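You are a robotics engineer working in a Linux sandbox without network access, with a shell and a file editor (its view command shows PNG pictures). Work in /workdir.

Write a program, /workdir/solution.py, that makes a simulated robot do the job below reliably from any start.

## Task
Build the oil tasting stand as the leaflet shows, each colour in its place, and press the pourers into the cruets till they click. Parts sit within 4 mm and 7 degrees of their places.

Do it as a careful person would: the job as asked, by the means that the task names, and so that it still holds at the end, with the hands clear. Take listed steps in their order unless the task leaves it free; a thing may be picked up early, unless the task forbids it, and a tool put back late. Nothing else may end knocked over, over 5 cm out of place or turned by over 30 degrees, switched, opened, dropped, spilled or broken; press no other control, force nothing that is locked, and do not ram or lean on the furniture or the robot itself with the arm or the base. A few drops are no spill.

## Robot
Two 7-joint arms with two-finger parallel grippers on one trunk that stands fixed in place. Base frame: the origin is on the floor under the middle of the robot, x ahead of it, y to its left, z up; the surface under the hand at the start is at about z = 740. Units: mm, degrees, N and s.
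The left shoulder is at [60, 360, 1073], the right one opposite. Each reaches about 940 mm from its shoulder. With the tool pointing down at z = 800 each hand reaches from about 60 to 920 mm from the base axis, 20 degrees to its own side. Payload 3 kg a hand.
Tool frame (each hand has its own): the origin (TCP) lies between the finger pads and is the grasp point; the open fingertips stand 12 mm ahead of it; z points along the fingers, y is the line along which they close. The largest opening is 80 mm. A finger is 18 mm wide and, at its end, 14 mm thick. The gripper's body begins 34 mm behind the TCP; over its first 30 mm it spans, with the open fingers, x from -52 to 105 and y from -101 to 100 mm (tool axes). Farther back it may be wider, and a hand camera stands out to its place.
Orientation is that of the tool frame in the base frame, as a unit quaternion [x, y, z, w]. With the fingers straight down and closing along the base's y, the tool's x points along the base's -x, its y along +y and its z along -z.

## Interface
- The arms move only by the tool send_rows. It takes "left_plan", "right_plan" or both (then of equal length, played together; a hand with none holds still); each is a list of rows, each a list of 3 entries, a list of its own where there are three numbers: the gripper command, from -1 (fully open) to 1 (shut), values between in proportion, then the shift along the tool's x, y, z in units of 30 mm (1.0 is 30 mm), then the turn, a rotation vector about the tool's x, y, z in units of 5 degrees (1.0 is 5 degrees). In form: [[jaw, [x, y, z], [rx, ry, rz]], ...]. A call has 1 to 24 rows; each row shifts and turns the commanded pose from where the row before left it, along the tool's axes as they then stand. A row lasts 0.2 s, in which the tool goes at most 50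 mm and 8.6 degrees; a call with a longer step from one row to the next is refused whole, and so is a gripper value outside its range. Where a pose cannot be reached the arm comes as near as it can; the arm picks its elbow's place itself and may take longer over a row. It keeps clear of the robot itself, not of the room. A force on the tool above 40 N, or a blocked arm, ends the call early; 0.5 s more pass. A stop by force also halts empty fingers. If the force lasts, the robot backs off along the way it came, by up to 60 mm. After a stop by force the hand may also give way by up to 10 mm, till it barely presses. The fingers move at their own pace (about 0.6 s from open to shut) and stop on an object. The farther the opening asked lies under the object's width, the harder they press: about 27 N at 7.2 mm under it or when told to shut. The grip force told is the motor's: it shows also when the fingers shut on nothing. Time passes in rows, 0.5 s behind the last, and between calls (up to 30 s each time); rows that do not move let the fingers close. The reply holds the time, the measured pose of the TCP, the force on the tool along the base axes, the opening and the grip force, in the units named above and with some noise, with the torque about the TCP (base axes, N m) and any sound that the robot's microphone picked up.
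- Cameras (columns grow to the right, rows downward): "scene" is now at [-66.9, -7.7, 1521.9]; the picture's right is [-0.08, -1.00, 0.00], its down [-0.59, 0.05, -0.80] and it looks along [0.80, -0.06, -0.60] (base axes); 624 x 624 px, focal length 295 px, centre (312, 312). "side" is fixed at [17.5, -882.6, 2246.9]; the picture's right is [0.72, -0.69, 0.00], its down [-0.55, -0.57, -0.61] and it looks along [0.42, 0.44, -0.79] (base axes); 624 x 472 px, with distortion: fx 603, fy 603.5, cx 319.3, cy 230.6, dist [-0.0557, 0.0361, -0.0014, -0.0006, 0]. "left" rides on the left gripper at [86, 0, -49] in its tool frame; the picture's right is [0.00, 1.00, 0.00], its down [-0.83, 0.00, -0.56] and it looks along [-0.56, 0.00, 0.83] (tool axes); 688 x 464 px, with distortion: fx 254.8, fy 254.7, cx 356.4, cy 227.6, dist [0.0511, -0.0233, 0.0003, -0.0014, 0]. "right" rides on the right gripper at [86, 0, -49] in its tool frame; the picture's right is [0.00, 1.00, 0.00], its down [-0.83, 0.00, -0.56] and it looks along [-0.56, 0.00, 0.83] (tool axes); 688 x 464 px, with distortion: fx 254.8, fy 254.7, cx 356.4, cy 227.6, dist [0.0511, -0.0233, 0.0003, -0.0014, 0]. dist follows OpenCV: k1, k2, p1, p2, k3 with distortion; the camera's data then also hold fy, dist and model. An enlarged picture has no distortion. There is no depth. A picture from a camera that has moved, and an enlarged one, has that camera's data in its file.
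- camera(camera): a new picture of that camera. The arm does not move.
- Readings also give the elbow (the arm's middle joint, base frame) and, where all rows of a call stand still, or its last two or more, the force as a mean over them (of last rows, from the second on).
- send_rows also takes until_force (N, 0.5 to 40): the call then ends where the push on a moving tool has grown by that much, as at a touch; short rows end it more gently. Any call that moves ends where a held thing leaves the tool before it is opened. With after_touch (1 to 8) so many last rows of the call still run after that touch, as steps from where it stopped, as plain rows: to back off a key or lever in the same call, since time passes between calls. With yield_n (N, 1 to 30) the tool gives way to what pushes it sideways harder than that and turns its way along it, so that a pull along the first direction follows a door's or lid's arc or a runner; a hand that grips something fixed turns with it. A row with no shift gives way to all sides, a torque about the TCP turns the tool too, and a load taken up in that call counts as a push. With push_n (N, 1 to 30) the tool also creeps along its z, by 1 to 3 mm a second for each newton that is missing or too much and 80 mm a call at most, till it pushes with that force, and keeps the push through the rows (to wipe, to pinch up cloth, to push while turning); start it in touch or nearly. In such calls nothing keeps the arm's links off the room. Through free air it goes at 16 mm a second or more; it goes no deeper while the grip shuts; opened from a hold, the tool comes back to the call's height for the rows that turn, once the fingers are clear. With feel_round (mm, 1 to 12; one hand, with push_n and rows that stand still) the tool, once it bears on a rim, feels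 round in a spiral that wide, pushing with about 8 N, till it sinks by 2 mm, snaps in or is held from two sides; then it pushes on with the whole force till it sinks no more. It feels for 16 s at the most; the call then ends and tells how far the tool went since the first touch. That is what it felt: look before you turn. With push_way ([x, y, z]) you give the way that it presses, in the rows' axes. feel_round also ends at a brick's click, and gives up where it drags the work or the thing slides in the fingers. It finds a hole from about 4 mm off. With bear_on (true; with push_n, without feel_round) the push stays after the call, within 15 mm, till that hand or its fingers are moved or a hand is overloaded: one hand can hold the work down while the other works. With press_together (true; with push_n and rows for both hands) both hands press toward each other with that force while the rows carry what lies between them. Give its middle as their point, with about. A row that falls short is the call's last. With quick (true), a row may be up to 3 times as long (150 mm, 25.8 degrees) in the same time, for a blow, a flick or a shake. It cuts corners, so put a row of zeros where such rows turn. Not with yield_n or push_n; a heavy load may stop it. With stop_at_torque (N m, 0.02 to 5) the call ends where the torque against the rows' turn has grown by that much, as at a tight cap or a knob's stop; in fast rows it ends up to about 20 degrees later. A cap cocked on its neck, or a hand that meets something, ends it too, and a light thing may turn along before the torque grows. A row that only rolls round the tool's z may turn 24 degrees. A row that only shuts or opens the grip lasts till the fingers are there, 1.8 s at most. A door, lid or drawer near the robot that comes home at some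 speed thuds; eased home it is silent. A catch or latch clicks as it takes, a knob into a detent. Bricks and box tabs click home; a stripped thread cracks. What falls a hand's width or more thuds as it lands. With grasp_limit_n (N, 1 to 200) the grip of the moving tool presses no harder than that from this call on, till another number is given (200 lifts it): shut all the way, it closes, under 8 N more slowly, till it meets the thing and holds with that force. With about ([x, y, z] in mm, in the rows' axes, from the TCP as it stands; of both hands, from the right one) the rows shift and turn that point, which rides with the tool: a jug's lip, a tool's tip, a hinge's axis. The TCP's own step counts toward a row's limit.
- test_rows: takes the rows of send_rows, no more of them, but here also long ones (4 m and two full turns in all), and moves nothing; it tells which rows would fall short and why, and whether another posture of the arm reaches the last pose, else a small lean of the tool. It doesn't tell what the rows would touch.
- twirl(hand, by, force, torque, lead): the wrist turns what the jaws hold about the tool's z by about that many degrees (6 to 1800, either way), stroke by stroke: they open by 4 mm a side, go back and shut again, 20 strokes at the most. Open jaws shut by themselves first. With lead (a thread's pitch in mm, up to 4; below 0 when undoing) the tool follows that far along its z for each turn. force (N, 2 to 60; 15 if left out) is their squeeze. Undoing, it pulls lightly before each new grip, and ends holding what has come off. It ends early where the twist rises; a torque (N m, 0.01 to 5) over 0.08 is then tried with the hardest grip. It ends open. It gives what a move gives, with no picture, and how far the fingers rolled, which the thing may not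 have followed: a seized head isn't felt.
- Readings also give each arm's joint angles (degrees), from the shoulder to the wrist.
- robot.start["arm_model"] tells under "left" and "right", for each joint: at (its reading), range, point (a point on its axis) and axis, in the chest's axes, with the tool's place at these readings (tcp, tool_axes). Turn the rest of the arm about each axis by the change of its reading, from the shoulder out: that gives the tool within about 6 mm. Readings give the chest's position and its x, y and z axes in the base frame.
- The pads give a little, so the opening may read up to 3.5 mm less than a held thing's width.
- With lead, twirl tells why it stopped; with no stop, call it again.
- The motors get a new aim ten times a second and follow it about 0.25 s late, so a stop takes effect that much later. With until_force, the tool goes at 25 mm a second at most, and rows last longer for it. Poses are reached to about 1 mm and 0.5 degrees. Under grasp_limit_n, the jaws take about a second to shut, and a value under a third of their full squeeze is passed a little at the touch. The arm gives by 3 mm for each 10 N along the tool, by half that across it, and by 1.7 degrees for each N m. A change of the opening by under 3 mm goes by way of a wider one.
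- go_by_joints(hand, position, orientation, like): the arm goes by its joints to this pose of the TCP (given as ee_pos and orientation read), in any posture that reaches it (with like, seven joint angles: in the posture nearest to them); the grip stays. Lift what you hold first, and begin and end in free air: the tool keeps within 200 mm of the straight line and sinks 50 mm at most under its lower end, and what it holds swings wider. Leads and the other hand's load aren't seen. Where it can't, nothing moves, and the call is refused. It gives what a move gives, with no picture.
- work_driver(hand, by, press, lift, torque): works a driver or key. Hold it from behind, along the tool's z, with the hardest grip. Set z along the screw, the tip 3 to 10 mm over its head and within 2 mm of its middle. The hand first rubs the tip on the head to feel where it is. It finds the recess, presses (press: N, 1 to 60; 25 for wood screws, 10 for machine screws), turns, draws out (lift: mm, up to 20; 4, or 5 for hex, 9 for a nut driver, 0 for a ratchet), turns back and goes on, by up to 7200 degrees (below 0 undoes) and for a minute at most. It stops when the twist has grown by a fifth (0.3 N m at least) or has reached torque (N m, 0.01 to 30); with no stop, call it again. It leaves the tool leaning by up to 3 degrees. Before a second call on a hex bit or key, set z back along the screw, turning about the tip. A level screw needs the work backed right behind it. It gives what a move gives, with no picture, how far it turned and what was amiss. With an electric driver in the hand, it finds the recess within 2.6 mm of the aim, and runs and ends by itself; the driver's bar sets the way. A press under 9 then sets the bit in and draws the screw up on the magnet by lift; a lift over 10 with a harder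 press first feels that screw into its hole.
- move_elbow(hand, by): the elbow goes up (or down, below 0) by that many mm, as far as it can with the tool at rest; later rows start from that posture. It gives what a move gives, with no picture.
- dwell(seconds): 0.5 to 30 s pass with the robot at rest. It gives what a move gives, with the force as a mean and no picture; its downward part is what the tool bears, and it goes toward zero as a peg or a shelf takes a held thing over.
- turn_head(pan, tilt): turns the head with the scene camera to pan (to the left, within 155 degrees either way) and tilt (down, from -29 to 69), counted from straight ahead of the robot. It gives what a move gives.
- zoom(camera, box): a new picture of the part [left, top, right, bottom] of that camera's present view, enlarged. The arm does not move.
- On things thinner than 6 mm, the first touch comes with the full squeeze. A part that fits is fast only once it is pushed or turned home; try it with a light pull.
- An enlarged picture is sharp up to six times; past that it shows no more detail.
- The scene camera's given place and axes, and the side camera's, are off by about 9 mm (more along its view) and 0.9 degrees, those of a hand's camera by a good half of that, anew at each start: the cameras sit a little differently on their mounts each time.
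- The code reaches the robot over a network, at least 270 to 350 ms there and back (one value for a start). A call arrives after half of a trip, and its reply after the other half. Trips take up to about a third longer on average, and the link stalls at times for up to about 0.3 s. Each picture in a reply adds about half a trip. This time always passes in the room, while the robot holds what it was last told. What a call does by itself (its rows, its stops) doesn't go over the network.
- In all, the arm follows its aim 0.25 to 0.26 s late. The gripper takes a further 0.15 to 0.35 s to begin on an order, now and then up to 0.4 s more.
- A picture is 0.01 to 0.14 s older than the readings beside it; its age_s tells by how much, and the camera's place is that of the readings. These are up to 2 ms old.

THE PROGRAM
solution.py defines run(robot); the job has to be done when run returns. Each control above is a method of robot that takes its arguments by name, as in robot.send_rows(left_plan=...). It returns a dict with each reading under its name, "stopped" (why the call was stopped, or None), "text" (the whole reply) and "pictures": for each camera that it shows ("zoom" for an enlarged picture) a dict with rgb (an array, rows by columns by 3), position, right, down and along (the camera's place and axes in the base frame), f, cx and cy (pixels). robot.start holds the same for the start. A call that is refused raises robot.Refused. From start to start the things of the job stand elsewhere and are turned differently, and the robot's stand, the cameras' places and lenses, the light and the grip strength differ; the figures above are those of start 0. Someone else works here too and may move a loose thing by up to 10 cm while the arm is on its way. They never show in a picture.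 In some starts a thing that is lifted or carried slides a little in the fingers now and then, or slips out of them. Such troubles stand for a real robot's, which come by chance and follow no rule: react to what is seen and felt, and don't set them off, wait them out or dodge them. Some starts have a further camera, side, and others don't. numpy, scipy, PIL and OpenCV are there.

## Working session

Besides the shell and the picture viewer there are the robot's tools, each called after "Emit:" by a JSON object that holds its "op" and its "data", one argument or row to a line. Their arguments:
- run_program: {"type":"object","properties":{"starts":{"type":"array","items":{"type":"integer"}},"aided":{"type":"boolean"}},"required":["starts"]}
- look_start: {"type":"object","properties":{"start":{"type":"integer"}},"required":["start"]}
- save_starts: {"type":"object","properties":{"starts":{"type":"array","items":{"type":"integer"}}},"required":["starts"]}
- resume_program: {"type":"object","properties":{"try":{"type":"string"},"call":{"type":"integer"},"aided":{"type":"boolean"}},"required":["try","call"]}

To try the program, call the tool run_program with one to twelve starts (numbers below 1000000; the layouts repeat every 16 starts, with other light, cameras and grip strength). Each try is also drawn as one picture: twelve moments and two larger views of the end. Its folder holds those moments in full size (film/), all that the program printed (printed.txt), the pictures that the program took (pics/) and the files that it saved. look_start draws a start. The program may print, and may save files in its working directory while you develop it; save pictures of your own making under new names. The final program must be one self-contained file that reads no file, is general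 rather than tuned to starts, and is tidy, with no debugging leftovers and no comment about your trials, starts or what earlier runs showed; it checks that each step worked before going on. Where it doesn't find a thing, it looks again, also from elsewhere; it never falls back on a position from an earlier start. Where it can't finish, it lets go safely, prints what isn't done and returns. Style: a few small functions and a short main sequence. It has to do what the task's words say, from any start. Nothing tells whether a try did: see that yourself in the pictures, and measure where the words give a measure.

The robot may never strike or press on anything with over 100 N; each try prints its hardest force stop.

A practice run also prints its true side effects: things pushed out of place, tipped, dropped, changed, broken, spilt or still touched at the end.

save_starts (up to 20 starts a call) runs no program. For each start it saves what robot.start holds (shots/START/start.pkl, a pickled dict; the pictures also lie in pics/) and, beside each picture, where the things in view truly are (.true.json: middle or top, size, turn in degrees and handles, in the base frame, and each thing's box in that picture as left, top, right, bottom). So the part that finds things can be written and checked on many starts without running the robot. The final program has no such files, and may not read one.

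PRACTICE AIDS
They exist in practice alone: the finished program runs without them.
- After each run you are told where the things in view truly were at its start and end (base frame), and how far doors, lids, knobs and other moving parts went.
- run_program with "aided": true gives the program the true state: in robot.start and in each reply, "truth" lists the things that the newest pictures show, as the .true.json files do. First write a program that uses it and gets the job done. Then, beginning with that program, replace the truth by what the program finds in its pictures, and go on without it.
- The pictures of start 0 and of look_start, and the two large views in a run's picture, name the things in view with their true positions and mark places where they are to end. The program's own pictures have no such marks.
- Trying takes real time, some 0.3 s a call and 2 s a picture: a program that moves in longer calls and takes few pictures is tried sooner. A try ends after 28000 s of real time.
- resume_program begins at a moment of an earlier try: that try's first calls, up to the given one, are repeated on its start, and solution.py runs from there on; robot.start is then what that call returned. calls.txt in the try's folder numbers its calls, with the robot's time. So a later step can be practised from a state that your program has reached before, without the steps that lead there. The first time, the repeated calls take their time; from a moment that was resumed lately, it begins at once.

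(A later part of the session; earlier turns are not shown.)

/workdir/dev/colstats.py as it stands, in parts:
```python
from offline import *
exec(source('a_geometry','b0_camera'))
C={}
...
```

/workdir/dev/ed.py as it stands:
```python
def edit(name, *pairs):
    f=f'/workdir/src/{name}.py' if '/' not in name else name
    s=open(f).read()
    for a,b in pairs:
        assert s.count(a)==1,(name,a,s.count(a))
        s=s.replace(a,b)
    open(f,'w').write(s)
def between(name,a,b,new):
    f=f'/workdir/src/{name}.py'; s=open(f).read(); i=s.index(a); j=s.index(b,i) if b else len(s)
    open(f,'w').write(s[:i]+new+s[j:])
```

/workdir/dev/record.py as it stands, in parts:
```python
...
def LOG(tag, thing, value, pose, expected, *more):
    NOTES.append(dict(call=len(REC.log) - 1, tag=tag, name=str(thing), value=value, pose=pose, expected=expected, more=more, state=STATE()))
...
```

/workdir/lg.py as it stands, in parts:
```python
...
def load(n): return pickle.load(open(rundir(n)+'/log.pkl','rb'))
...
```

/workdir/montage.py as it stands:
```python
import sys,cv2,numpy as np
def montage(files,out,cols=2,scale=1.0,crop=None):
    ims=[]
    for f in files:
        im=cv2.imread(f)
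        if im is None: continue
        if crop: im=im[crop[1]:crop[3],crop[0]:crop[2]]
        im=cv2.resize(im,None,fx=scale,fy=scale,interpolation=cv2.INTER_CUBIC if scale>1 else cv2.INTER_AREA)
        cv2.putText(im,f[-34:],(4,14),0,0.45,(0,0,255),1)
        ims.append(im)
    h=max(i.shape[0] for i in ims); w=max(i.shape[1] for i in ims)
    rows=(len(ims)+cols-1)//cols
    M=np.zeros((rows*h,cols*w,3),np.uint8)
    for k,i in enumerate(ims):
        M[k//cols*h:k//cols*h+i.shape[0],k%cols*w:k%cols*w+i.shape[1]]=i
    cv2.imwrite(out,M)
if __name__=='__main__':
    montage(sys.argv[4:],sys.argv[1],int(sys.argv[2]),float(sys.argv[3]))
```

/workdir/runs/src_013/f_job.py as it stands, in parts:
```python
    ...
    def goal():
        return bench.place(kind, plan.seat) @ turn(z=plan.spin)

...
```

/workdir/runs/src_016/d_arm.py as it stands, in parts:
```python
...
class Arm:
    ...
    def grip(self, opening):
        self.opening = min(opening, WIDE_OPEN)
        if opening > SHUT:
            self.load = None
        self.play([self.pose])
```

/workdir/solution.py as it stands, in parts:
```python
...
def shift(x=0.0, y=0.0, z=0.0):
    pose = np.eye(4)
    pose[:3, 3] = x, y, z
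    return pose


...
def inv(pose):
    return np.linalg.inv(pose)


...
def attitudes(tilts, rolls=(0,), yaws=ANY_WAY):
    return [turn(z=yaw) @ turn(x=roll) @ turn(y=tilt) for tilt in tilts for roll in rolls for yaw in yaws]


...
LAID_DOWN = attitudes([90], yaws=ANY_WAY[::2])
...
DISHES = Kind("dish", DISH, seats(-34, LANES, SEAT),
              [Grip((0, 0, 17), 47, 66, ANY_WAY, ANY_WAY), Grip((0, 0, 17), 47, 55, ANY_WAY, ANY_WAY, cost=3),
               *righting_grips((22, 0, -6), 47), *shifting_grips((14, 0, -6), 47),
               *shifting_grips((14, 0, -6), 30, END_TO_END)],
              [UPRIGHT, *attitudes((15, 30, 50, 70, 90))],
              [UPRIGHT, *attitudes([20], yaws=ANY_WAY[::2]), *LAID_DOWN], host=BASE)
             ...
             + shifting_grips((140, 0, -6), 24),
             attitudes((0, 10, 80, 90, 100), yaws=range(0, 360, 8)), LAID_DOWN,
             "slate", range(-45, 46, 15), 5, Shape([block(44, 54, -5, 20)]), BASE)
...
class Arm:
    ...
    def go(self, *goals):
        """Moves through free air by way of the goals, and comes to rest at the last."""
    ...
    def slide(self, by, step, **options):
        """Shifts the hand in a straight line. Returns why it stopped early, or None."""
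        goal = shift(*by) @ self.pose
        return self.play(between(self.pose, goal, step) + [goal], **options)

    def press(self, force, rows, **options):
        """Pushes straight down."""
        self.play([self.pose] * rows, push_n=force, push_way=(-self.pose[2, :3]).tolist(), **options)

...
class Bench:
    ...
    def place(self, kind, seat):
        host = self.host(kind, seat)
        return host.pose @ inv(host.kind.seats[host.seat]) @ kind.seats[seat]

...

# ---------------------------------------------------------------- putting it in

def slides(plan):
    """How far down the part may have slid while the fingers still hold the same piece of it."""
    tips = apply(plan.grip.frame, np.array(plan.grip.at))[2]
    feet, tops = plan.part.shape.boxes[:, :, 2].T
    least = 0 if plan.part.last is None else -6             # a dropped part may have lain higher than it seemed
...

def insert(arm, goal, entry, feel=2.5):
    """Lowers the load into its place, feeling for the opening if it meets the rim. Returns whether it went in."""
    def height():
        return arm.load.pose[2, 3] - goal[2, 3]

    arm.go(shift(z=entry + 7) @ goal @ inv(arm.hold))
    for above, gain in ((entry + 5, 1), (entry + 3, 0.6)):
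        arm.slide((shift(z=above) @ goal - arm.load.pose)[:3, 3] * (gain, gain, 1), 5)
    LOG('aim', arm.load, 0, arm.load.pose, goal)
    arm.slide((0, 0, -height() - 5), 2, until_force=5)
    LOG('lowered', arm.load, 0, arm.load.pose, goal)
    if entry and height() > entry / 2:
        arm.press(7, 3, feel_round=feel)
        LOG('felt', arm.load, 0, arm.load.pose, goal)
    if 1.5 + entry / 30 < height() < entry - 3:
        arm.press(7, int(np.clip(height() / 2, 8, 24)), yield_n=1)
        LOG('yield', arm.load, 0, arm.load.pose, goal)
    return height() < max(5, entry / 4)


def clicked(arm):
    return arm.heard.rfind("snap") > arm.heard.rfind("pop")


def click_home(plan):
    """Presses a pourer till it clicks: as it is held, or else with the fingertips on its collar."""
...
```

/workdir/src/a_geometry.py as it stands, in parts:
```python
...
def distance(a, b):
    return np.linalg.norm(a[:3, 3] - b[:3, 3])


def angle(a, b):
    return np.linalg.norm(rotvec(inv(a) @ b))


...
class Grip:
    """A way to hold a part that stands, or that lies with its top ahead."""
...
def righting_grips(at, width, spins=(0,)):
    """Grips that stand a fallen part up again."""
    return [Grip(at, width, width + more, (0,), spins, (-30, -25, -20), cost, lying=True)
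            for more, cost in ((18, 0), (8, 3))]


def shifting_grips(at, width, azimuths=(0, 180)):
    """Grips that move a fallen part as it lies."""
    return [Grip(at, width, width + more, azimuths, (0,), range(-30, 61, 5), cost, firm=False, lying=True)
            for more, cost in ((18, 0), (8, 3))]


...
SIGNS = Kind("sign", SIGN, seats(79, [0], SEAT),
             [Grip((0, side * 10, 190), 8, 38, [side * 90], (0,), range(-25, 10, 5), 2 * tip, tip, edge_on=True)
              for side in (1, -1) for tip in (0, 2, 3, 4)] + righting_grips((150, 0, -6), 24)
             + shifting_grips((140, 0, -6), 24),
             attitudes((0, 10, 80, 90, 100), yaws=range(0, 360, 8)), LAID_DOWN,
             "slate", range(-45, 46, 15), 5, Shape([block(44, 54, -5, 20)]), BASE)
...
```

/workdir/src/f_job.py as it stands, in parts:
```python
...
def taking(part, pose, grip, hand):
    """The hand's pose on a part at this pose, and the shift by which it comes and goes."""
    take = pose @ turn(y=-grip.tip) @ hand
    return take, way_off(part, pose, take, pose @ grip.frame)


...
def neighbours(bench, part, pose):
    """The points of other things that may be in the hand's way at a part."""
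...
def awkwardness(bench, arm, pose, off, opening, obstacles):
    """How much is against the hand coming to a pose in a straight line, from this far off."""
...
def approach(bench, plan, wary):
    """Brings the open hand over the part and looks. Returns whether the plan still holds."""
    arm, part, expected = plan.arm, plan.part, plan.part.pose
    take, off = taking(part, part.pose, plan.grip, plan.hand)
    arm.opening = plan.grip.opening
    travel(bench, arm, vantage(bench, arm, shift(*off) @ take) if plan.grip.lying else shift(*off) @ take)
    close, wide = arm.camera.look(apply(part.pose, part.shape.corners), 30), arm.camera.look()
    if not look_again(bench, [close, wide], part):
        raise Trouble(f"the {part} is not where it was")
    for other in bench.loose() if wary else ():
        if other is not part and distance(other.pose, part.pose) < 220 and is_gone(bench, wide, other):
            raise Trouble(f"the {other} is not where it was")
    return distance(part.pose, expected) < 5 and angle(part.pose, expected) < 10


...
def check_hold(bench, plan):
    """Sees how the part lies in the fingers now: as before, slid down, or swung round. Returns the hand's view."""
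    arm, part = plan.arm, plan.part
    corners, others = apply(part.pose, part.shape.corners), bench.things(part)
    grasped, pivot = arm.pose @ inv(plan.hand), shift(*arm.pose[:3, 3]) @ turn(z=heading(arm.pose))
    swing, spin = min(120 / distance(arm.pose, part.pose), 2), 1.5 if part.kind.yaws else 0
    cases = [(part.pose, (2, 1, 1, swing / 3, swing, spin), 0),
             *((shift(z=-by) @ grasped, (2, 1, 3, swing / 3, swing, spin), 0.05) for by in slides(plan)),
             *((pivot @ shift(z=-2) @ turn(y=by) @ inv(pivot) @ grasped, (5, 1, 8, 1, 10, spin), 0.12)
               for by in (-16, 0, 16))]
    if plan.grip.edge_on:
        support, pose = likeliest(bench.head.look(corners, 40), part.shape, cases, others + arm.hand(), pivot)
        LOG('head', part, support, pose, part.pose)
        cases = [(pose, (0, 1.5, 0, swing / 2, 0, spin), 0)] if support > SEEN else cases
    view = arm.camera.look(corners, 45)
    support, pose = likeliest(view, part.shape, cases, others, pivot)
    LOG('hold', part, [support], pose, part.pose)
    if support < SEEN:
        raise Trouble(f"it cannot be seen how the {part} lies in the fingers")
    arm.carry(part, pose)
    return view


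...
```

```bash
cd /workdir; sed -n 12,24p lg.py; sed -i "s/        if s:/        if s and s[0]+'_ee_pos' in r:/" lg.py; export OMP_NUM_THREADS=1 OPENBLAS_NUM_THREADS=1; python3 dev/notes.py "
n=(19,504); L=load(n)
for i in range(225,250):
    if L[i][0]=='zoom': print(i,[(t['centre'],t['tilt']) for t in L[i][2]['truth'] if 'sign' in t['name']])
e=note_at(n,230,'plan'); b=restore(n,e); arm=b.arms[1]; sign=b.parts[-1]; pts=apply(shift(865,-385,745),SIGN.skin)
for i in range(230,256):
    r=L[i][2]
    if 'right_plan' in L[i][1] and 'right_ee_pos' in r:
        arm.read(r); p=apply(inv(arm.pose),pts)
        d=[box_distances(bx[None],p) for bx in HAND_BOXES]; k=int(np.argmin([x.min() for x in d]))
        w=cdist(wrist_balls(arm,arm.pose),p)-WRIST_RADIUS
        print(i,len(L[i][1]['right_plan']),arm.pose[:3,3].round(),round(wrap(heading(arm.pose)+180)),round(180-lean(arm.pose)),'box',k,round(d[k].min(),1),p[d[k].argmin()].round(),'wrist',w.min().round(1),p[w.min(0).argmin()].round(),r['right_joint angles'],r['right_elbow'],r['right_force'])
"
```

```text
def calls(n,a,b,name=None):
    L=load(n)
    for i in range(a,min(b+1,len(L))):
        c,kw,r,tag=L[i]
        s=[k[:-5] for k in kw if k.endswith('_plan')]
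        o={k:v for k,v in kw.items() if not k.endswith('_plan') and k!='push_way'}
        line=f'{i} {c[:5]} {o} '
        if s:
            s=s[0]; line+=f"{s[0]} n={len(kw[s+'_plan'])} {r[s+'_ee_pos']} F{r.get(s+'_mean force',r[s+'_force'])} g{r[s+'_finger_gap']} {(r['stopped'] or '')[:70]} {[v for k,v in r.items() if 'sound' in k or 'heard' in k or 'touch' in k] or ''}"
        if tag: line+=str(tag.get('tag'))
        if name and c!='send_rows': line+=str([(t['centre'],t['yaw'],t['tilt']) for t in r.get('truth',[]) if name in t['name']])
        print(line)
def changes(n,name):
229 [([865.0, -385.0, 855.0], 0)]
233 [([865.0, -385.0, 855.0], 0)]
234 [([865.0, -385.0, 855.0], 0)]
240 [([870.0, -395.0, 856.0], 6)]
249 [([870.0, -395.0, 856.0], 6)]
232 15 [ 904. -288.  857.] -23 55 box 0 8.8 [ 27. 100. -27.] wrist 70.5 [ 74.  47. -84.] [31.0, 67.3, -40.8, 74.1, -33.2, 4.1, -97.3] [359.0, -244.6, 1138.4] [0.2, 0.3, 0.9]
235 4 [ 904. -286.  847.] -16 55 box 0 -2.2 [ 18. 100. -37.] wrist 59.4 [ 79.  44. -95.] [28.4, 68.7, -40.1, 73.3, -35.7, -4.3, -99.8] [362.0, -254.2, 1126.5] [-0.1, 0.6, -0.6]
236 7 [ 905. -286.  822.] -16 55 box 0 -2.2 [ 18. 100. -37.] wrist 43.2 [ 100.   44. -109.] [28.4, 72.6, -41.5, 70.8, -34.8, -4.9, -97.9] [364.0, -256.2, 1110.7] [-0.4, 0.1, 0.2]
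237 1 [ 905. -286.  822.] -16 55 box 0 -2.4 [ 18. 100. -38.] wrist 43.2 [ 100.   44. -109.] [28.4, 72.6, -41.5, 70.8, -34.8, -4.9, -97.9] [364.0, -256.2, 1110.7] [0.1, -0.1, -0.4]
238 5 [ 905. -286.  856.] -16 55 box 0 -2.2 [ 20. 100. -39.] wrist 65.7 [ 72.  44. -90.] [28.1, 67.3, -39.5, 73.9, -36.7, -3.9, -100.0] [363.2, -258.0, 1134.8] [-0.1, 0.2, -0.3]
239 23 [ 885. -288.  842.] -65 55 box 4 14.9 [ 86.  30. -36.] wrist 95.5 [112.  36. -57.] [29.4, 77.2, -35.5, 46.4, -23.9, 57.6, -80.9] [364.8, -246.5, 1076.2] [0.0, 0.2, -0.6]
241 3 [ 884. -288.  829.] -65 55 box 4 13.8 [102.  29. -45.] wrist 91.0 [123.  34. -62.] [29.0, 79.5, -35.7, 44.1, -23.9, 58.3, -79.6] [364.6, -245.8, 1067.9] [0.2, -0.8, 0.3]
242 2 [ 884. -287.  827.] -65 55 box 4 14.2 [104.  29. -45.] wrist 91.0 [126.  35. -63.] [28.8, 79.9, -35.7, 43.4, -23.9, 58.6, -79.6] [364.9, -243.4, 1063.3] [0.5, -0.2, -0.7]
243 2 [ 883. -287.  825.] -65 55 box 4 13.1 [102.  28. -42.] wrist 90.5 [128.  34. -63.] [29.0, 79.8, -35.7, 44.0, -24.0, 58.2, -79.3] [366.0, -246.6, 1062.7] [0.4, 0.0, -1.0]
244 5 [ 884. -287.  822.] -65 55 box 4 13.7 [105.  29. -44.] wrist 89.0 [130.  34. -65.] [28.7, 80.5, -35.6, 42.9, -23.9, 58.6, -79.3] [367.8, -246.1, 1059.1] [0.7, -0.6, 1.2]
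245 1 [ 884. -288.  822.] -65 55 box 4 13.2 [104.  28. -45.] wrist 88.3 [130.  34. -66.] [28.7, 80.4, -35.6, 43.2, -24.0, 58.4, -79.2] [366.1, -248.2, 1061.7] [1.2, 0.7, -0.5]
246 4 [ 884. -288.  855.] -65 55 box 4 13.6 [104.  29. -45.] wrist 105.2 [103.  34. -47.] [30.2, 75.6, -35.7, 48.0, -24.7, 57.9, -80.3] [362.9, -239.0, 1087.6] [0.1, 0.3, 0.2]
248 15 [ 885. -287.  856.] -20 50 box 1 15.0 [ 47.  39. -55.] wrist 75.3 [ 76.  39. -80.] [24.1, 59.5, -29.4, 78.8, -44.3, 4.2, -98.7] [357.1, -271.9, 1172.8] [-0.1, -0.4, 0.7]
251 3 [ 884. -287.  847.] -20 50 box 0 17.8 [ 35.  94. -22.] wrist 69.9 [ 84.  39. -84.] [25.3, 61.1, -31.5, 78.4, -44.9, 2.8, -96.7] [358.2, -265.8, 1163.0] [0.3, 0.5, -0.4]
252 12 [ 884. -287.  796.] -20 50 box 0 17.3 [ 33.  93. -21.] wrist 38.9 [ 124.   39. -117.] [25.6, 68.7, -33.9, 73.5, -44.3, 0.9, -92.5] [372.8, -263.9, 1126.5] [-0.7, 0.3, 0.1]
253 1 [ 884. -287.  796.] -20 50 box 0 17.3 [ 33.  94. -21.] wrist 38.9 [ 124.   39. -117.] [25.7, 68.7, -33.9, 73.5, -44.3, 0.9, -92.5] [372.8, -263.9, 1126.5] [0.2, 0.6, 0.1]
254 7 [ 884. -287.  855.] -20 50 box 1 16.9 [ 49.  39. -55.] wrist 75.3 [ 79.  39. -79.] [25.8, 60.4, -31.9, 79.3, -42.7, 2.6, -99.0] [356.8, -263.5, 1167.7] [0.3, 0.2, 0.3]
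255 18 [ 755. -206.  832.] -1 50 box 4 118.1 [145. 113.  17.] wrist 168.6 [171. 113.  -4.] [-3.4, 42.9, 15.0, 98.8, -131.7, 17.3, -49.7] [331.9, -353.7, 1250.8] [0.1, 0.7, -1.2]
```

```bash
cd /workdir/dev && cat > /tmp/e1.py <<'EOF'
from ed import *
edit('a_geometry',
 ("""[Grip((0, side * 10, 190), 8, 38, [side * 90], (0,), range(-25, 10, 5), 2 * tip, tip, edge_on=True)
              for side in (1, -1) for tip in (0, 2, 3, 4)] + righting_grips((150, 0, -6), 24)
             + shifting_grips((140, 0, -6), 24),
""", """[Grip((0, side * 10, 190), 8, 26 + 6 * tip, [side * 90], (0,), range(-25, 10, 5), 2 * tip, tip, edge_on=True)
              for side in (1, -1) for tip in (0, 2, 3, 4, 6, 8, 9)]
             + righting_grips((150, 0, -6), 24) + shifting_grips((140, 0, -6), 24),
"""))
edit('f_job',
 ("""    arm, part, expected = plan.arm, plan.part, plan.part.pose
    take, off = taking(part, part.pose, plan.grip, plan.hand)
""", """    def against(pose):
        way = taking(part, pose, plan.grip, plan.hand)
        return awkwardness(bench, arm, *way, plan.grip.opening, neighbours(bench, part, pose))

    arm, part, expected = plan.arm, plan.part, plan.part.pose
    take, off = taking(part, part.pose, plan.grip, plan.hand)
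"""),
 ("""    return distance(part.pose, expected) < 5 and angle(part.pose, expected) < 10
""", """    return (distance(part.pose, expected) < 5 and angle(part.pose, expected) < 10
            and against(part.pose) < against(expected) + 1.5)
"""),
 ("for by in (-16, 0, 16))", "for by in (-16, 0, 16, 32))"))
EOF
PYTHONPATH=. python3 /tmp/e1.py; cd /workdir; rm -f v/a.png; export OMP_NUM_THREADS=1 OPENBLAS_NUM_THREADS=1; python3 dev/notes.py "
n=(19,504); L=load(n)
e=notes(n)[-1]; b=restore(n,e); b.rooms={}; b.step=SIGNS; sign=b.parts[-1]; print(six(sign.pose), apply(sign.pose,SIGN.middle))
for a in b.arms: a.reaches=lambda *g: True
for pose in (sign.pose, *[shift(865,-385,745)@turn(x=x,y=y) for x,y in ((0,0),(5,3),(5,0),(-5,0),(0,3),(0,6),(0,-4))]):
    sign.pose=pose; t0=time.time()
    try:
        p=choose(b,SIGNS); print(six(pose),round(p.cost,1),p.arm.side,p.grip.tip,p.grip.opening,p.seat,taking(sign,pose,p.grip,p.hand)[0][:3,3].round(),round(time.time()-t0))
    except Trouble as x: print(six(pose),x)
tell((19,511),455,tags=('pre','head','hold','host','aim','lowered','felt','yield','after'))
for s in range(505,516): tell((19,s),tags=('head',))
sheet([overlay(n,c,None) for c in (488,)]+[overlay(n,498)],2,1)
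"
```

```text
[ 874.16 -390.42  740.56    2.59   -6.51  177.7 ] [ 877.23 -398.56  850.71]
[ 874.16 -390.42  740.56    2.59   -6.51  177.7 ] no sign can be found and reached
[ 865. -385.  745.    0.    0.    0.] 15.9 right 3 44 0 [ 854. -395.  949.] 0
[ 865. -385.  745.    5.    3.    0.] 25.7 right 8 74 0 [ 847. -413.  947.] 0
[ 865. -385.  745.    5.    0.    0.] 18.4 right 4 50 0 [ 851. -413.  947.] 0
[ 865. -385.  745.   -5.    0.    0.] 16.0 right 3 44 0 [ 854. -377.  949.] 0
[ 865. -385.  745.    0.    3.    0.] 24.9 right 8 74 0 [ 847. -395.  949.] 0
[ 865. -385.  745.    0.    6.    0.] no sign can be found and reached
[ 865. -385.  745.    0.   -4.    0.] 8.6 right 0 26 0 [ 851. -395.  949.] 0
459 pre slate sign (0.52) d(3.7 -1.0 0.0) r(0.0 0.0 -0.1) vsT(0.9 -0.1 -0.7) 
466 head slate sign (0.64) d(0.1 -0.2 -2.1) r(-0.0 -0.0 -0.7) 
467 hold slate sign (0.52) d(-0.3 -0.2 -2.1) r(-0.0 0.3 0.1) vsT(-0.8 -0.2 -2.6) 
467 host walnut board (0.58) d(0.5 1.2 0.0) r(0.0 0.0 0.3) 
470 aim slate sign  d(-0.4 1.2 16.7) r(0.1 -0.1 -0.0) 
471 lowered slate sign  d(-0.2 1.4 12.1) r(0.1 -0.1 -0.0) 
472 felt slate sign  d(2.1 2.7 11.2) r(0.6 -0.0 0.7) 
475 head slate sign (0.63) d(0.7 0.0 -0.4) r(-0.0 -0.0 -0.5) 
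476 hold slate sign (0.53) d(-0.3 0.1 -0.4) r(-0.0 0.1 0.7) vsT(0.3 1.1 -2.9) 
476 host walnut board (0.62) d(0.1 0.2 0.0) r(0.0 0.0 -0.2) 
479 aim slate sign  d(-0.2 0.4 16.3) r(-0.2 -0.1 -0.1) 
480 lowered slate sign  d(0.1 0.8 11.1) r(-0.1 -0.1 -0.1) 
481 felt slate sign  d(0.2 -3.5 10.4) r(-0.0 -0.6 1.4) 
482 yield slate sign  d(-1.3 -6.1 -3.3) r(-0.7 -0.4 1.4) 
485 after slate sign (0.43) d(0.4 -1.7 0.0) r(0.0 0.0 0.6) vsT(0.6 0.6 -0.7) 
480 head slate sign (0.68) d(-0.1 1.5 -1.2) r(-0.1 -0.0 -0.3) 
436 head slate sign (0.67) d(0.4 -0.4 -1.9) r(-0.1 -0.0 -0.8) 
446 head slate sign (0.68) d(-0.7 1.9 -1.8) r(-0.0 0.0 -1.3) 
435 head slate sign (0.67) d(0.0 -2.3 -1.8) r(-0.1 0.0 -0.8) 
492 head slate sign (0.66) d(0.1 -0.5 -1.1) r(-0.2 0.0 -0.6) 
461 head slate sign (0.63) d(0.0 0.8 -1.6) r(-0.0 0.1 0.1) 
466 head slate sign (0.64) d(0.1 -0.2 -2.1) r(-0.0 -0.0 -0.7) 
475 head slate sign (0.63) d(0.7 0.0 -0.4) r(-0.0 -0.0 -0.5) 
481 head slate sign (0.62) d(1.0 2.8 -1.1) r(0.5 -0.0 0.2) 
466 head slate sign (0.64) d(0.8 0.1 -1.7) r(0.1 -0.1 -0.6) 
480 head slate sign (0.67) d(-1.0 1.2 -1.5) r(0.1 0.0 -0.5) 
466 head slate sign (0.67) d(0.1 -0.9 -2.2) r(0.0 0.0 -0.8) 
```

```bash
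cd /workdir; export OMP_NUM_THREADS=1 OPENBLAS_NUM_THREADS=1; python3 dev/notes.py "
for s in range(505,516):
    n=(19,s); L=load(n); N=notes(n)
    h=[e for e in N if e['tag']=='head'][0]; ho=[e for e in N if e['tag']=='host' and e['call']>h['call']][0]; lo=[e for e in N if e['tag']=='lowered' and e['call']>h['call']][0]
    T=L[h['call']][2]['truth']; t=[t for t in T if 'sign' in t['name']][0]
    T2=L[ho['call']][2]['truth']
    ty=np.mean([t['centre'][1] for t in T2 if t['name'].endswith(('tile','dish')) or t['name'].endswith('post')]); nT=len([t for t in T2 if t['name'].endswith(('tile','dish','post'))])
    end=[t for l in L[::-1] for t in l[2].get('truth',[]) if 'sign' in t['name']][0]
    b=restore(n,ho); v=b.rig.view(h['call'])
    q,p=likeliest(v,BOARD,[(b.board.pose,(3,3,0,0,0,0),0)],b.things(b.board))
    print(s,'head-true',f(apply(h['pose'],SIGN.middle)-t['centre']),'before-true',f(apply(h['expected'],SIGN.middle)-t['centre']),'roll',f(rotvec(h['pose'])[0]),f(rotvec(h['expected'])[0]),'| socket-true',f((ho['pose'][:2,3]-end['centre'][:2])),f(ho['value'],2),'board by head',f((p-b.board.pose)[:2,3]),f(q,2),'| lowered',f((lo['pose']-lo['expected'])[:3,3]),v.size,round(v.f))
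"
```

```text
505 head-true (-0.1 -0.0 -1.9) before-true (0.1 -1.6 -0.7) roll (-0.2) (-0.2) | socket-true (0.2 -0.1) (0.76) board by head (1.3 -0.4) (0.65) | lowered (0.5 0.3 -1.2) [624 624] 1417
506 head-true (0.9 -0.0 -2.5) before-true (0.6 0.2 -0.6) roll (-0.1) (-0.0) | socket-true (1.0 -0.8) (0.85) board by head (0.2 -0.1) (0.75) | lowered (0.2 0.8 -2.3) [624 624] 1756
507 head-true (-0.0 -0.4 -2.6) before-true (0.6 -2.4 -0.8) roll (-0.1) (-0.1) | socket-true (0.8 -0.0) (0.79) board by head (-0.3 0.2) (0.69) | lowered (-0.5 0.2 -1.9) [624 624] 1396
508 head-true (0.3 -0.5 -2.5) before-true (0.3 1.6 -0.7) roll (-0.1) (-0.0) | socket-true (0.3 -0.3) (0.79) board by head (1.2 -0.2) (0.77) | lowered (1.0 0.4 -2.2) [624 624] 1466
509 head-true (-0.4 -0.2 -2.2) before-true (-0.5 -0.1 -1.1) roll (-0.1) (0.1) | socket-true (1.3 -0.1) (0.68) board by head (1.3 -0.3) (0.77) | lowered (0.0 -0.2 -1.4) [624 624] 1685
510 head-true (0.5 0.6 -2.5) before-true (0.3 -0.3 -0.9) roll (-0.1) (-0.1) | socket-true (1.5 0.5) (0.77) board by head (0.7 -0.1) (0.75) | lowered (0.8 0.0 -1.8) [624 624] 1498
511 head-true (0.1 0.3 -3.1) before-true (-0.0 0.4 -1.0) roll (-0.3) (-0.3) | socket-true (0.1 2.0) (0.58) board by head (0.2 0.1) (0.60) | lowered (-0.2 1.4 12.1) [624 624] 1831
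512 head-true (1.0 0.2 -1.8) before-true (0.0 -1.6 -0.7) roll (0.7) (0.2) | socket-true (1.8 -0.2) (0.81) board by head (-1.0 0.1) (0.67) | lowered (0.3 1.3 -1.7) [624 624] 1764
513 head-true (0.5 -1.3 -2.6) before-true (-0.3 -1.3 -0.9) roll (0.1) (0.1) | socket-true (0.4 0.4) (0.76) board by head (0.5 -0.3) (0.73) | lowered (0.8 -1.5 10.0) [624 624] 1750
514 head-true (-0.7 -0.3 -1.2) before-true (0.3 -1.3 0.3) roll (0.5) (0.4) | socket-true (-0.2 0.3) (0.77) board by head (0.9 -0.7) (0.65) | lowered (-0.7 -0.4 -1.6) [624 624] 1428
515 head-true (0.2 -0.1 -1.6) before-true (0.0 0.8 0.6) roll (-0.1) (-0.1) | socket-true (-0.5 -0.6) (0.76) board by head (-0.4 0.1) (0.72) | lowered (0.5 0.4 -2.2) [624 624] 1423
```

```bash
cd /workdir/dev && cat > /tmp/e1.py <<'EOF'
from ed import *
edit('a_geometry',
 ("8, 26 + 6 * tip,", "8, 32 + 5 * tip,"),
 ("attitudes((0, 10, 80, 90, 100), yaws=range(0, 360, 8)), LAID_DOWN,",
  "attitudes((-6, 0, 6), (-6, 0, 6), (-15, 0, 15)) + attitudes((80, 90, 100), yaws=range(0, 360, 8)), LAID_DOWN,"))
between('f_job', "def insert(", "def clicked(", '''def insert(arm, goal, entry, feel=2.5):
    """Lowers the load into its place, feeling for the opening if it meets the rim. Returns whether it went in."""
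    def height():
        return arm.load.pose[2, 3] - goal[2, 3]

    def ease_down(if_under):
        if 1.5 + entry / 30 < height() < if_under:
            arm.press(7, int(np.clip(height() / 2, 8, 24)), yield_n=1)
            LOG('yield', arm.load, 0, arm.load.pose, goal)

    arm.go(shift(z=entry + 7) @ goal @ inv(arm.hold))
    for above, gain in ((entry + 5, 1), (entry + 3, 0.6)):
        arm.slide((shift(z=above) @ goal - arm.load.pose)[:3, 3] * (gain, gain, 1), 5)
    LOG('aim', arm.load, 0, arm.load.pose, goal)
    arm.slide((0, 0, -height() - 5), 2, until_force=5)
    LOG('lowered', arm.load, 0, arm.load.pose, goal)
    ease_down(entry - 4)
    if entry and height() > entry / 2:
        arm.press(7, 3, feel_round=feel)
        LOG('felt', arm.load, 0, arm.load.pose, goal)
        ease_down(entry - 3)
    return height() < max(5, entry / 4)


''')
EOF
PYTHONPATH=. python3 /tmp/e1.py; cd /workdir; cat > dev/offaim.py <<'EOF'


# practice only: dishes alone, aimed a little off
_insert, _build, RNG = insert, build, np.random.default_rng(1)
def insert(arm, goal, entry, feel=2.5):
    a = RNG.uniform(0, 6.3)
    return _insert(arm, shift(1.5 * np.cos(a), 1.5 * np.sin(a)) @ goal, entry, feel)
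def build(bench, kind):
    if kind is DISHES: _build(bench, kind)
EOF
cat src/*.py dev/offaim.py dev/record.py > solution.py && python3 -m py_compile solution.py
```

```text
(no output)
```

Emit:
{"op": "run_program", "data": {
  "starts": [506,507,509,514],
  "aided": true
}}

```text
start 506: the program ran to its end; ended at 250 s after 108 calls; force stops 0; side effects: none; picture: runs/020_start506/film.png
truly, at the start (base frame, mm): oak post middle [844.0, 186.0, 782.0], turned -75.0 degrees; oak post middle [825.0, -269.0, 782.0], turned -88.0 degrees; cruet rail middle [875.0, -50.0, 757.0], turned -90.0 degrees; lemon oil cruet middle [920.0, 263.0, 797.0], turned -91.0 degrees; dipping dish middle [739.0, -302.0, 755.0], turned -78.0 degrees; lemon tile middle [740.0, -465.0, 765.0], turned -90.0 degrees; basil oil cruet middle [753.0, 243.0, 797.0], turned -103.0 degrees; dipping dish middle [581.0, -196.0, 755.0], turned -80.0 degrees; basil tile middle [640.0, -465.0, 765.0], turned -90.0 degrees; chilli oil cruet middle [901.0, 336.0, 797.0], turned -118.0 degrees; dipping dish middle [617.0, -290.0, 755.0], turned -83.0 degrees; chilli tile middle [790.0, -465.0, 765.0], turned -90.0 degrees; garlic oil cruet middle [635.0, 399.0, 797.0], turned -99.0 degrees; dipping dish middle [610.0, -375.0, 755.0], turned -98.0 degrees; garlic tile middle [690.0, -465.0, 765.0], turned -90.0 degrees; tasting sign middle [865.0, -385.0, 855.0], turned -90.0 degrees
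truly, at the end (base frame, mm): oak post middle [844.0, 186.0, 782.0], turned -75.0 degrees; oak post middle [825.0, -269.0, 782.0], turned -88.0 degrees; cruet rail middle [875.0, -50.0, 757.0], turned -90.0 degrees; lemon oil cruet middle [920.0, 263.0, 797.0], turned -91.0 degrees; dipping dish middle [686.0, 48.0, 765.0], turned -30.0 degrees; lemon tile middle [740.0, -465.0, 765.0], turned -90.0 degrees; basil oil cruet middle [753.0, 243.0, 797.0], turned -103.0 degrees; dipping dish middle [688.0, -19.0, 765.0], turned -35.0 degrees; basil tile middle [640.0, -465.0, 765.0], turned -90.0 degrees; chilli oil cruet middle [901.0, 336.0, 797.0], turned -118.0 degrees; dipping dish middle [688.0, -88.0, 765.0], turned -128.0 degrees; chilli tile middle [790.0, -465.0, 765.0], turned -90.0 degrees; garlic oil cruet middle [635.0, 399.0, 797.0], turned -99.0 degrees; dipping dish middle [687.0, -156.0, 765.0], turned -83.0 degrees; garlic tile middle [690.0, -465.0, 765.0], turned -90.0 degrees; tasting sign middle [865.0, -385.0, 855.0], turned -90.0 degrees
Not done: yellow tile, green tile, red tile, blue tile, oak post, oak post, oak rail, yellow cruet, green cruet, red cruet, blue cruet, steel pourer, steel pourer, steel pourer, steel pourer, slate sign.
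calls 109 robot time 249.7 cpu 82

start 507: the program ran to its end; ended at 276 s after 116 calls; force stops 0; side effects: none; picture: runs/020_start507/film.png
truly, at the start (base frame, mm): oak post middle [852.0, 200.0, 782.0], turned -61.0 degrees; oak post middle [897.0, -264.0, 782.0], turned -104.0 degrees; cruet rail middle [887.0, -50.0, 757.0], turned -83.0 degrees; lemon oil cruet middle [847.0, 278.0, 797.0], turned -64.0 degrees; dipping dish middle [788.0, -315.0, 755.0], turned -103.0 degrees; lemon tile middle [740.0, -465.0, 765.0], turned -90.0 degrees; basil oil cruet middle [744.0, 281.0, 797.0], turned -82.0 degrees; dipping dish middle [583.0, -203.0, 755.0], turned -89.0 degrees; basil tile middle [640.0, -465.0, 765.0], turned -90.0 degrees; chilli oil cruet middle [877.0, 394.0, 797.0], turned -79.0 degrees; dipping dish middle [716.0, -394.0, 755.0], turned -121.0 degrees; chilli tile middle [790.0, -465.0, 765.0], turned -90.0 degrees; garlic oil cruet middle [761.0, 371.0, 797.0], turned -72.0 degrees; dipping dish middle [648.0, -308.0, 755.0], turned -122.0 degrees; garlic tile middle [690.0, -465.0, 765.0], turned -90.0 degrees; tasting sign middle [865.0, -385.0, 855.0], turned -90.0 degrees
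truly, at the end (base frame, mm): oak post middle [852.0, 200.0, 782.0], turned -61.0 degrees; oak post middle [897.0, -264.0, 782.0], turned -104.0 degrees; cruet rail middle [887.0, -50.0, 757.0], turned -83.0 degrees; lemon oil cruet middle [847.0, 278.0, 797.0], turned -64.0 degrees; dipping dish middle [690.0, 53.0, 765.0], turned -59.0 degrees; lemon tile middle [740.0, -465.0, 765.0], turned -90.0 degrees; basil oil cruet middle [744.0, 281.0, 797.0], turned -82.0 degrees; dipping dish middle [689.0, -14.0, 765.0], turned -44.0 degrees; basil tile middle [640.0, -465.0, 765.0], turned -90.0 degrees; chilli oil cruet middle [877.0, 394.0, 797.0], turned -79.0 degrees; dipping dish middle [688.0, -82.0, 765.0], turned -17.0 degrees; chilli tile middle [790.0, -465.0, 765.0], turned -90.0 degrees; garlic oil cruet middle [761.0, 371.0, 797.0], turned -72.0 degrees; dipping dish middle [685.0, -150.0, 765.0], turned -108.0 degrees; garlic tile middle [690.0, -465.0, 765.0], turned -90.0 degrees; tasting sign middle [865.0, -385.0, 855.0], turned -90.0 degrees
Not done: yellow tile, green tile, red tile, blue tile, oak post, oak post, oak rail, yellow cruet, green cruet, red cruet, blue cruet, steel pourer, steel pourer, steel pourer, steel pourer, slate sign.
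calls 117 robot time 276.2 cpu 82

start 509: the program ran to its end; ended at 270 s after 124 calls; force stops 0; side effects: none; picture: runs/020_start509/film.png
truly, at the start (base frame, mm): oak post middle [836.0, 222.0, 782.0], turned -115.0 degrees; oak post middle [890.0, -283.0, 782.0], turned -96.0 degrees; cruet rail middle [881.0, -44.0, 757.0], turned -86.0 degrees; lemon oil cruet middle [944.0, 206.0, 797.0], turned -86.0 degrees; dipping dish middle [786.0, -312.0, 755.0], turned -78.0 degrees; lemon tile middle [740.0, -465.0, 765.0], turned -90.0 degrees; basil oil cruet middle [684.0, 248.0, 797.0], turned -115.0 degrees; dipping dish middle [683.0, -294.0, 755.0], turned -104.0 degrees; basil tile middle [640.0, -465.0, 765.0], turned -90.0 degrees; chilli oil cruet middle [814.0, 281.0, 797.0], turned -77.0 degrees; dipping dish middle [583.0, -303.0, 755.0], turned -73.0 degrees; chilli tile middle [790.0, -465.0, 765.0], turned -90.0 degrees; garlic oil cruet middle [665.0, 371.0, 797.0], turned -82.0 degrees; dipping dish middle [706.0, -391.0, 755.0], turned -76.0 degrees; garlic tile middle [690.0, -465.0, 765.0], turned -90.0 degrees; tasting sign middle [865.0, -385.0, 855.0], turned -90.0 degrees
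truly, at the end (base frame, mm): oak post middle [836.0, 222.0, 782.0], turned -115.0 degrees; oak post middle [890.0, -283.0, 782.0], turned -96.0 degrees; cruet rail middle [881.0, -44.0, 757.0], turned -86.0 degrees; lemon oil cruet middle [944.0, 206.0, 797.0], turned -86.0 degrees; dipping dish middle [686.0, 51.0, 765.0], turned -32.0 degrees; lemon tile middle [740.0, -465.0, 765.0], turned -90.0 degrees; basil oil cruet middle [684.0, 248.0, 797.0], turned -115.0 degrees; dipping dish middle [686.0, -16.0, 765.0], turned -60.0 degrees; basil tile middle [640.0, -465.0, 765.0], turned -90.0 degrees; chilli oil cruet middle [814.0, 281.0, 797.0], turned -77.0 degrees; dipping dish middle [686.0, -84.0, 765.0], turned -119.0 degrees; chilli tile middle [790.0, -465.0, 765.0], turned -90.0 degrees; garlic oil cruet middle [665.0, 371.0, 797.0], turned -82.0 degrees; dipping dish middle [686.0, -153.0, 765.0], turned -1.0 degrees; garlic tile middle [690.0, -465.0, 765.0], turned -90.0 degrees; tasting sign middle [865.0, -385.0, 855.0], turned -90.0 degrees
Not done: yellow tile, green tile, red tile, blue tile, oak post, oak post, oak rail, yellow cruet, green cruet, red cruet, blue cruet, steel pourer, steel pourer, steel pourer, steel pourer, slate sign.
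calls 125 robot time 269.5 cpu 84

start 514: the program ran to its end; ended at 267 s after 111 calls; force stops 0; side effects: none; picture: runs/020_start514/film.png
truly, at the start (base frame, mm): oak post middle [829.0, 190.0, 782.0], turned -76.0 degrees; oak post middle [831.0, -287.0, 782.0], turned -115.0 degrees; cruet rail middle [886.0, -80.0, 757.0], turned -92.0 degrees; lemon oil cruet middle [940.0, 288.0, 797.0], turned -96.0 degrees; dipping dish middle [741.0, -303.0, 755.0], turned -107.0 degrees; lemon tile middle [740.0, -465.0, 765.0], turned -90.0 degrees; basil oil cruet middle [821.0, 281.0, 797.0], turned -76.0 degrees; dipping dish middle [655.0, -304.0, 755.0], turned -120.0 degrees; basil tile middle [640.0, -465.0, 765.0], turned -90.0 degrees; chilli oil cruet middle [838.0, 389.0, 797.0], turned -118.0 degrees; dipping dish middle [801.0, -382.0, 755.0], turned -75.0 degrees; chilli tile middle [790.0, -465.0, 765.0], turned -90.0 degrees; garlic oil cruet middle [628.0, 255.0, 797.0], turned -102.0 degrees; dipping dish middle [608.0, -385.0, 755.0], turned -86.0 degrees; garlic tile middle [690.0, -465.0, 765.0], turned -90.0 degrees; tasting sign middle [865.0, -385.0, 855.0], turned -90.0 degrees
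truly, at the end (base frame, mm): oak post middle [829.0, 190.0, 782.0], turned -76.0 degrees; oak post middle [831.0, -287.0, 782.0], turned -115.0 degrees; cruet rail middle [886.0, -80.0, 757.0], turned -92.0 degrees; lemon oil cruet middle [940.0, 288.0, 797.0], turned -96.0 degrees; dipping dish middle [687.0, 49.0, 765.0], turned -61.0 degrees; lemon tile middle [740.0, -465.0, 765.0], turned -90.0 degrees; basil oil cruet middle [821.0, 281.0, 797.0], turned -76.0 degrees; dipping dish middle [686.0, -20.0, 765.0], turned -104.0 degrees; basil tile middle [640.0, -465.0, 765.0], turned -90.0 degrees; chilli oil cruet middle [838.0, 389.0, 797.0], turned -118.0 degrees; dipping dish middle [801.0, -382.0, 755.0], turned -75.0 degrees; chilli tile middle [790.0, -465.0, 765.0], turned -90.0 degrees; garlic oil cruet middle [628.0, 255.0, 797.0], turned -102.0 degrees; dipping dish middle [685.0, -155.0, 765.0], turned -41.0 degrees; garlic tile middle [690.0, -465.0, 765.0], turned -90.0 degrees; tasting sign middle [865.0, -385.0, 855.0], turned -90.0 degrees
Trouble: no dish can be found and reached.
Trouble: no dish can be found and reached.
Giving up: the dish step cannot be finished.
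Not done: yellow tile, green tile, red tile, blue tile, red dish, oak post, oak post, oak rail, yellow cruet, green cruet, red cruet, blue cruet, steel pourer, steel pourer, steel pourer, steel pourer, slate sign.
calls 112 robot time 266.6 cpu 91
```

```bash
cd /workdir; export OMP_NUM_THREADS=1 OPENBLAS_NUM_THREADS=1; python3 dev/notes.py "
for s in (506,507,509,514):
    n=(20,s); L=load(n); print(s)
    for e in notes(n):
        if e['tag'] in('host','lowered','felt','yield','after'):
            r=L[e['call']][2]; F=r.get('right_force','') if e['tag'] in('lowered','felt','yield') else ''
            print('  ',line(n,e)[:75],F,(r.get('stopped') or '')[-60:] if e['tag']=='felt' else '')
"
```

```text
506
   43 host walnut board (0.87) d(-0.1 0.1 0.0) r(0.0 0.0 0.1)   
   47 lowered blue dish  d(0.5 -0.8 -0.2) r(-0.4 -0.2 -0.2)  [0.0, -0.5, -0.2] 
   50 after blue dish (0.88) d(-0.3 -0.6 0.0) r(0.0 0.0 -0.0) vsT(0.3 -0.3 -0.  
   61 host walnut board (0.82) d(0.1 -0.5 0.0) r(0.0 0.0 -0.0)   
   65 lowered red dish  d(0.1 0.1 9.6) r(0.3 -0.1 0.1)  [-1.1, 0.7, -0.3] 
   66 yield red dish  d(-0.5 0.3 0.1) r(-0.0 -0.2 0.0)  [0.5, -0.9, 6.0] 
   69 after red dish (0.86) d(0.9 -0.7 0.0) r(0.0 0.0 -0.0) vsT(0.4 -1.0 -0.4)  
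   79 host walnut board (0.89) d(-0.1 0.7 0.0) r(0.0 0.0 -0.0)   
   83 lowered green dish  d(-0.4 -0.8 8.0) r(-0.2 -0.1 -0.0)  [0.9, -0.3, -0.5] 
   84 yield green dish  d(-0.2 -0.4 -0.4) r(0.1 0.0 0.0)  [-0.5, 0.0, 5.3] 
   87 after green dish (0.84) d(0.7 0.7 0.0) r(0.0 0.0 0.0) vsT(0.1 0.1 -0.4)   
   98 host walnut board (0.88) d(0.2 -0.2 0.0) r(0.0 0.0 0.0)   
   102 lowered yellow dish  d(0.1 -0.3 9.6) r(0.1 -0.0 -0.1)  [0.4, 0.2, -0.4] 
   103 yield yellow dish  d(-0.3 -0.5 8.2) r(0.2 -0.6 -0.1)  [0.1, -0.1, 5.7] 
   104 felt yellow dish  d(-0.9 -4.6 1.0) r(-0.2 0.8 0.3)  [0.2, 0.7, 1.8] d from two sides; the commanded pose is now the measured one
   107 after yellow dish (0.88) d(1.2 -3.4 0.0) r(0.0 0.0 0.0) vsT(0.8 -0.3 -0  
507
   44 host walnut board (0.81) d(-0.8 -0.1 0.0) r(0.0 0.0 0.0)   
   48 lowered blue dish  d(0.5 -0.3 0.2) r(0.0 0.1 0.1)  [0.7, 0.3, 0.4] 
   51 after blue dish (0.84) d(-1.2 -0.3 0.0) r(0.0 0.0 0.0) vsT(0.4 0.4 -0.7)  
   63 host walnut board (0.76) d(-0.5 0.1 0.0) r(0.0 0.0 -0.0)   
   67 lowered red dish  d(-0.5 -0.2 9.3) r(-0.2 0.1 -0.2)  [-0.3, -0.6, 0.8] 
   68 yield red dish  d(-1.3 1.0 0.3) r(-0.0 0.3 -0.2)  [-1.5, -0.4, 6.3] 
   71 after red dish (0.83) d(1.0 -0.2 0.0) r(0.0 0.0 -0.0) vsT(-0.1 -0.3 -0.7  
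   82 host walnut board (0.83) d(0.4 0.1 0.0) r(0.0 0.0 -0.1)   
   86 lowered green dish  d(0.5 -0.3 10.3) r(-0.1 -0.2 0.0)  [-0.4, -0.2, 0.2] 
   87 felt green dish  d(3.3 1.3 -0.0) r(0.2 -0.2 -0.7)  [-4.0, 3.6, 5.6] 
   90 after green dish (0.85) d(3.9 2.4 0.0) r(0.0 0.0 -0.0) vsT(-0.0 0.4 -0.7  
   101 host walnut board (0.74) d(4.7 3.1 0.0) r(0.0 0.0 -1.0)   
   103 host walnut board (0.86) d(0.3 -0.3 0.0) r(0.0 0.0 -0.0)   
   107 lowered yellow dish  d(-0.2 0.4 9.2) r(-0.2 -0.1 0.1)  [-0.7, -0.1, -0.3] 
   108 yield yellow dish  d(-0.4 0.5 8.4) r(0.2 -0.9 0.1)  [-1.5, -0.4, 5.8] 
   109 felt yellow dish  d(-0.8 -1.7 -0.3) r(-0.2 0.5 0.1)  [0.2, 1.1, 1.4] d from two sides; the commanded pose is now the measured one
   112 after yellow dish (0.80) d(0.5 -1.7 0.0) r(0.0 0.0 0.0) vsT(-0.6 0.0 -0  
509
   50 host walnut board (0.87) d(0.1 0.0 0.0) r(0.0 0.0 0.0)   
   54 lowered blue dish  d(1.9 -0.6 0.5) r(0.1 0.2 0.1)  [-0.2, 0.4, 0.1] 
   57 after blue dish (0.84) d(0.5 -0.6 0.0) r(0.0 0.0 -0.0) vsT(0.9 0.1 -0.8)  
   71 host walnut board (0.76) d(0.1 -0.3 0.0) r(0.0 0.0 -0.0)   
   75 lowered red dish  d(-0.6 1.1 8.9) r(0.1 -0.0 -0.0)  [-0.3, 0.6, 0.2] 
   76 yield red dish  d(-0.5 1.2 8.7) r(0.3 -0.5 0.2)  [0.6, 0.4, 4.6] 
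   77 felt red dish  d(-0.8 0.5 0.2) r(-0.2 0.9 -0.3)  [1.0, 0.0, 0.2] d from two sides; the commanded pose is now the measured one
   80 after red dish (0.84) d(0.9 0.3 0.0) r(0.0 0.0 -0.0) vsT(0.5 -0.3 -0.8)   
   91 host walnut board (0.80) d(-0.4 0.4 0.0) r(0.0 0.0 -0.0)   
   95 lowered green dish  d(0.1 -1.4 -0.0) r(0.1 -0.0 -0.0)  [0.4, 0.6, 0.2] 
   98 after green dish (0.84) d(1.1 -0.2 0.0) r(0.0 0.0 0.0) vsT(0.4 -0.4 -0.8  
   111 host walnut board (0.70) d(-0.0 0.1 0.0) r(0.0 0.0 -0.0)   
   115 lowered yellow dish  d(-0.0 0.3 8.8) r(0.1 -0.3 0.1)  [0.4, 0.1, -0.3] 
   116 yield yellow dish  d(0.1 0.1 8.5) r(-0.2 -1.0 0.1)  [-1.3, -0.5, 5.4] 
   117 felt yellow dish  d(-0.9 -1.0 0.3) r(-0.5 0.7 0.1)  [0.4, 0.3, 0.2] d from two sides; the commanded pose is now the measured one
   120 after yellow dish (0.83) d(0.5 -0.9 0.0) r(0.0 0.0 0.0) vsT(-0.1 0.0 -0  
514
   47 host walnut board (0.85) d(0.1 0.2 0.0) r(0.0 0.0 0.0)   
   51 lowered blue dish  d(0.1 0.4 0.2) r(0.2 -0.1 0.2)  [1.9, 0.2, 0.7] 
   54 after blue dish (0.82) d(-1.4 0.2 0.0) r(0.0 0.0 -0.0) vsT(-0.1 0.5 0.9)  
   67 host walnut board (0.76) d(-0.4 0.1 0.0) r(0.0 0.0 -0.2)   
   71 lowered green dish  d(-0.0 0.5 9.1) r(-0.0 0.2 0.5)  [-2.6, -0.6, -0.3] 
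   72 yield green dish  d(-0.9 0.3 7.2) r(0.2 -0.3 0.4)  [-2.0, -2.0, 5.3] 
   73 felt green dish  d(-0.6 -3.5 0.3) r(0.6 -0.1 1.0)  [-0.3, 0.6, 0.9] d from two sides; the commanded pose is now the measured one
   76 after green dish (0.84) d(1.2 -3.6 0.0) r(0.0 0.0 -0.0) vsT(-1.0 0.8 0.9  
   86 host walnut board (0.84) d(1.7 -3.1 0.0) r(0.0 0.0 -0.0)   
   88 host walnut board (0.84) d(-0.1 0.2 0.0) r(0.0 0.0 -0.0)   
   92 lowered yellow dish  d(0.3 -0.9 9.1) r(-0.1 0.0 0.2)  [-0.7, -0.2, -0.7] 
   93 yield yellow dish  d(0.3 -1.3 0.7) r(-0.1 0.0 0.2)  [1.4, 0.0, 6.2] 
   96 after yellow dish (0.85) d(1.2 0.1 0.0) r(0.0 0.0 -0.0) vsT(-0.4 0.6 0.9  
```

```bash
cd /workdir/dev && cat > /tmp/e1.py <<'EOF'
from ed import *
between('f_job', "def insert(", "def clicked(", '''def insert(arm, goal, entry, feel=2.5):
    """Lowers the load into its place. If it meets the rim, tries a little to each side and then feels round.
    Returns whether it went in."""
    def height():
        return arm.load.pose[2, 3] - goal[2, 3]

    def ease_down(if_under):
        if 1.5 + entry / 30 < height() < if_under:
            arm.press(7, int(np.clip(height() / 2, 8, 24)), yield_n=1)
            LOG('yield', arm.load, 0, arm.load.pose, goal)

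    for x, y in AIMS:
        arm.go(shift(x, y, entry + 7) @ goal @ inv(arm.hold))
        for above, gain in ((entry + 5, 1), (entry + 3, 0.6)):
            arm.slide((shift(x, y, above) @ goal - arm.load.pose)[:3, 3] * (gain, gain, 1), 5)
        LOG('aim', arm.load, 0, arm.load.pose, goal)
        arm.slide((0, 0, -height() - 5), 2, until_force=5)
        LOG('lowered', arm.load, 0, arm.load.pose, goal)
        ease_down(entry - 4)
        if not entry or height() < entry / 2:
            break
    else:
        arm.press(7, 3, feel_round=feel)
        LOG('felt', arm.load, 0, arm.load.pose, goal)
        ease_down(entry - 3)
    return height() < max(5, entry / 4)


''')
edit('f_job', ("""# ---------------------------------------------------------------- putting it in

""", """# ---------------------------------------------------------------- putting it in

AIMS = (0, 0), (1.5, 0), (-1.5, 0), (0, 1.5), (0, -1.5), (0, 0)


"""))
EOF
PYTHONPATH=. python3 /tmp/e1.py; cd /workdir; sed -i 's/if kind is DISHES/if kind in (TILES, DISHES, POSTS)/; s/1\.5 \*/1.0 */g' dev/offaim.py
cat src/*.py dev/offaim.py dev/record.py > solution.py && python3 -m py_compile solution.py
```

```text
(no output)
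```

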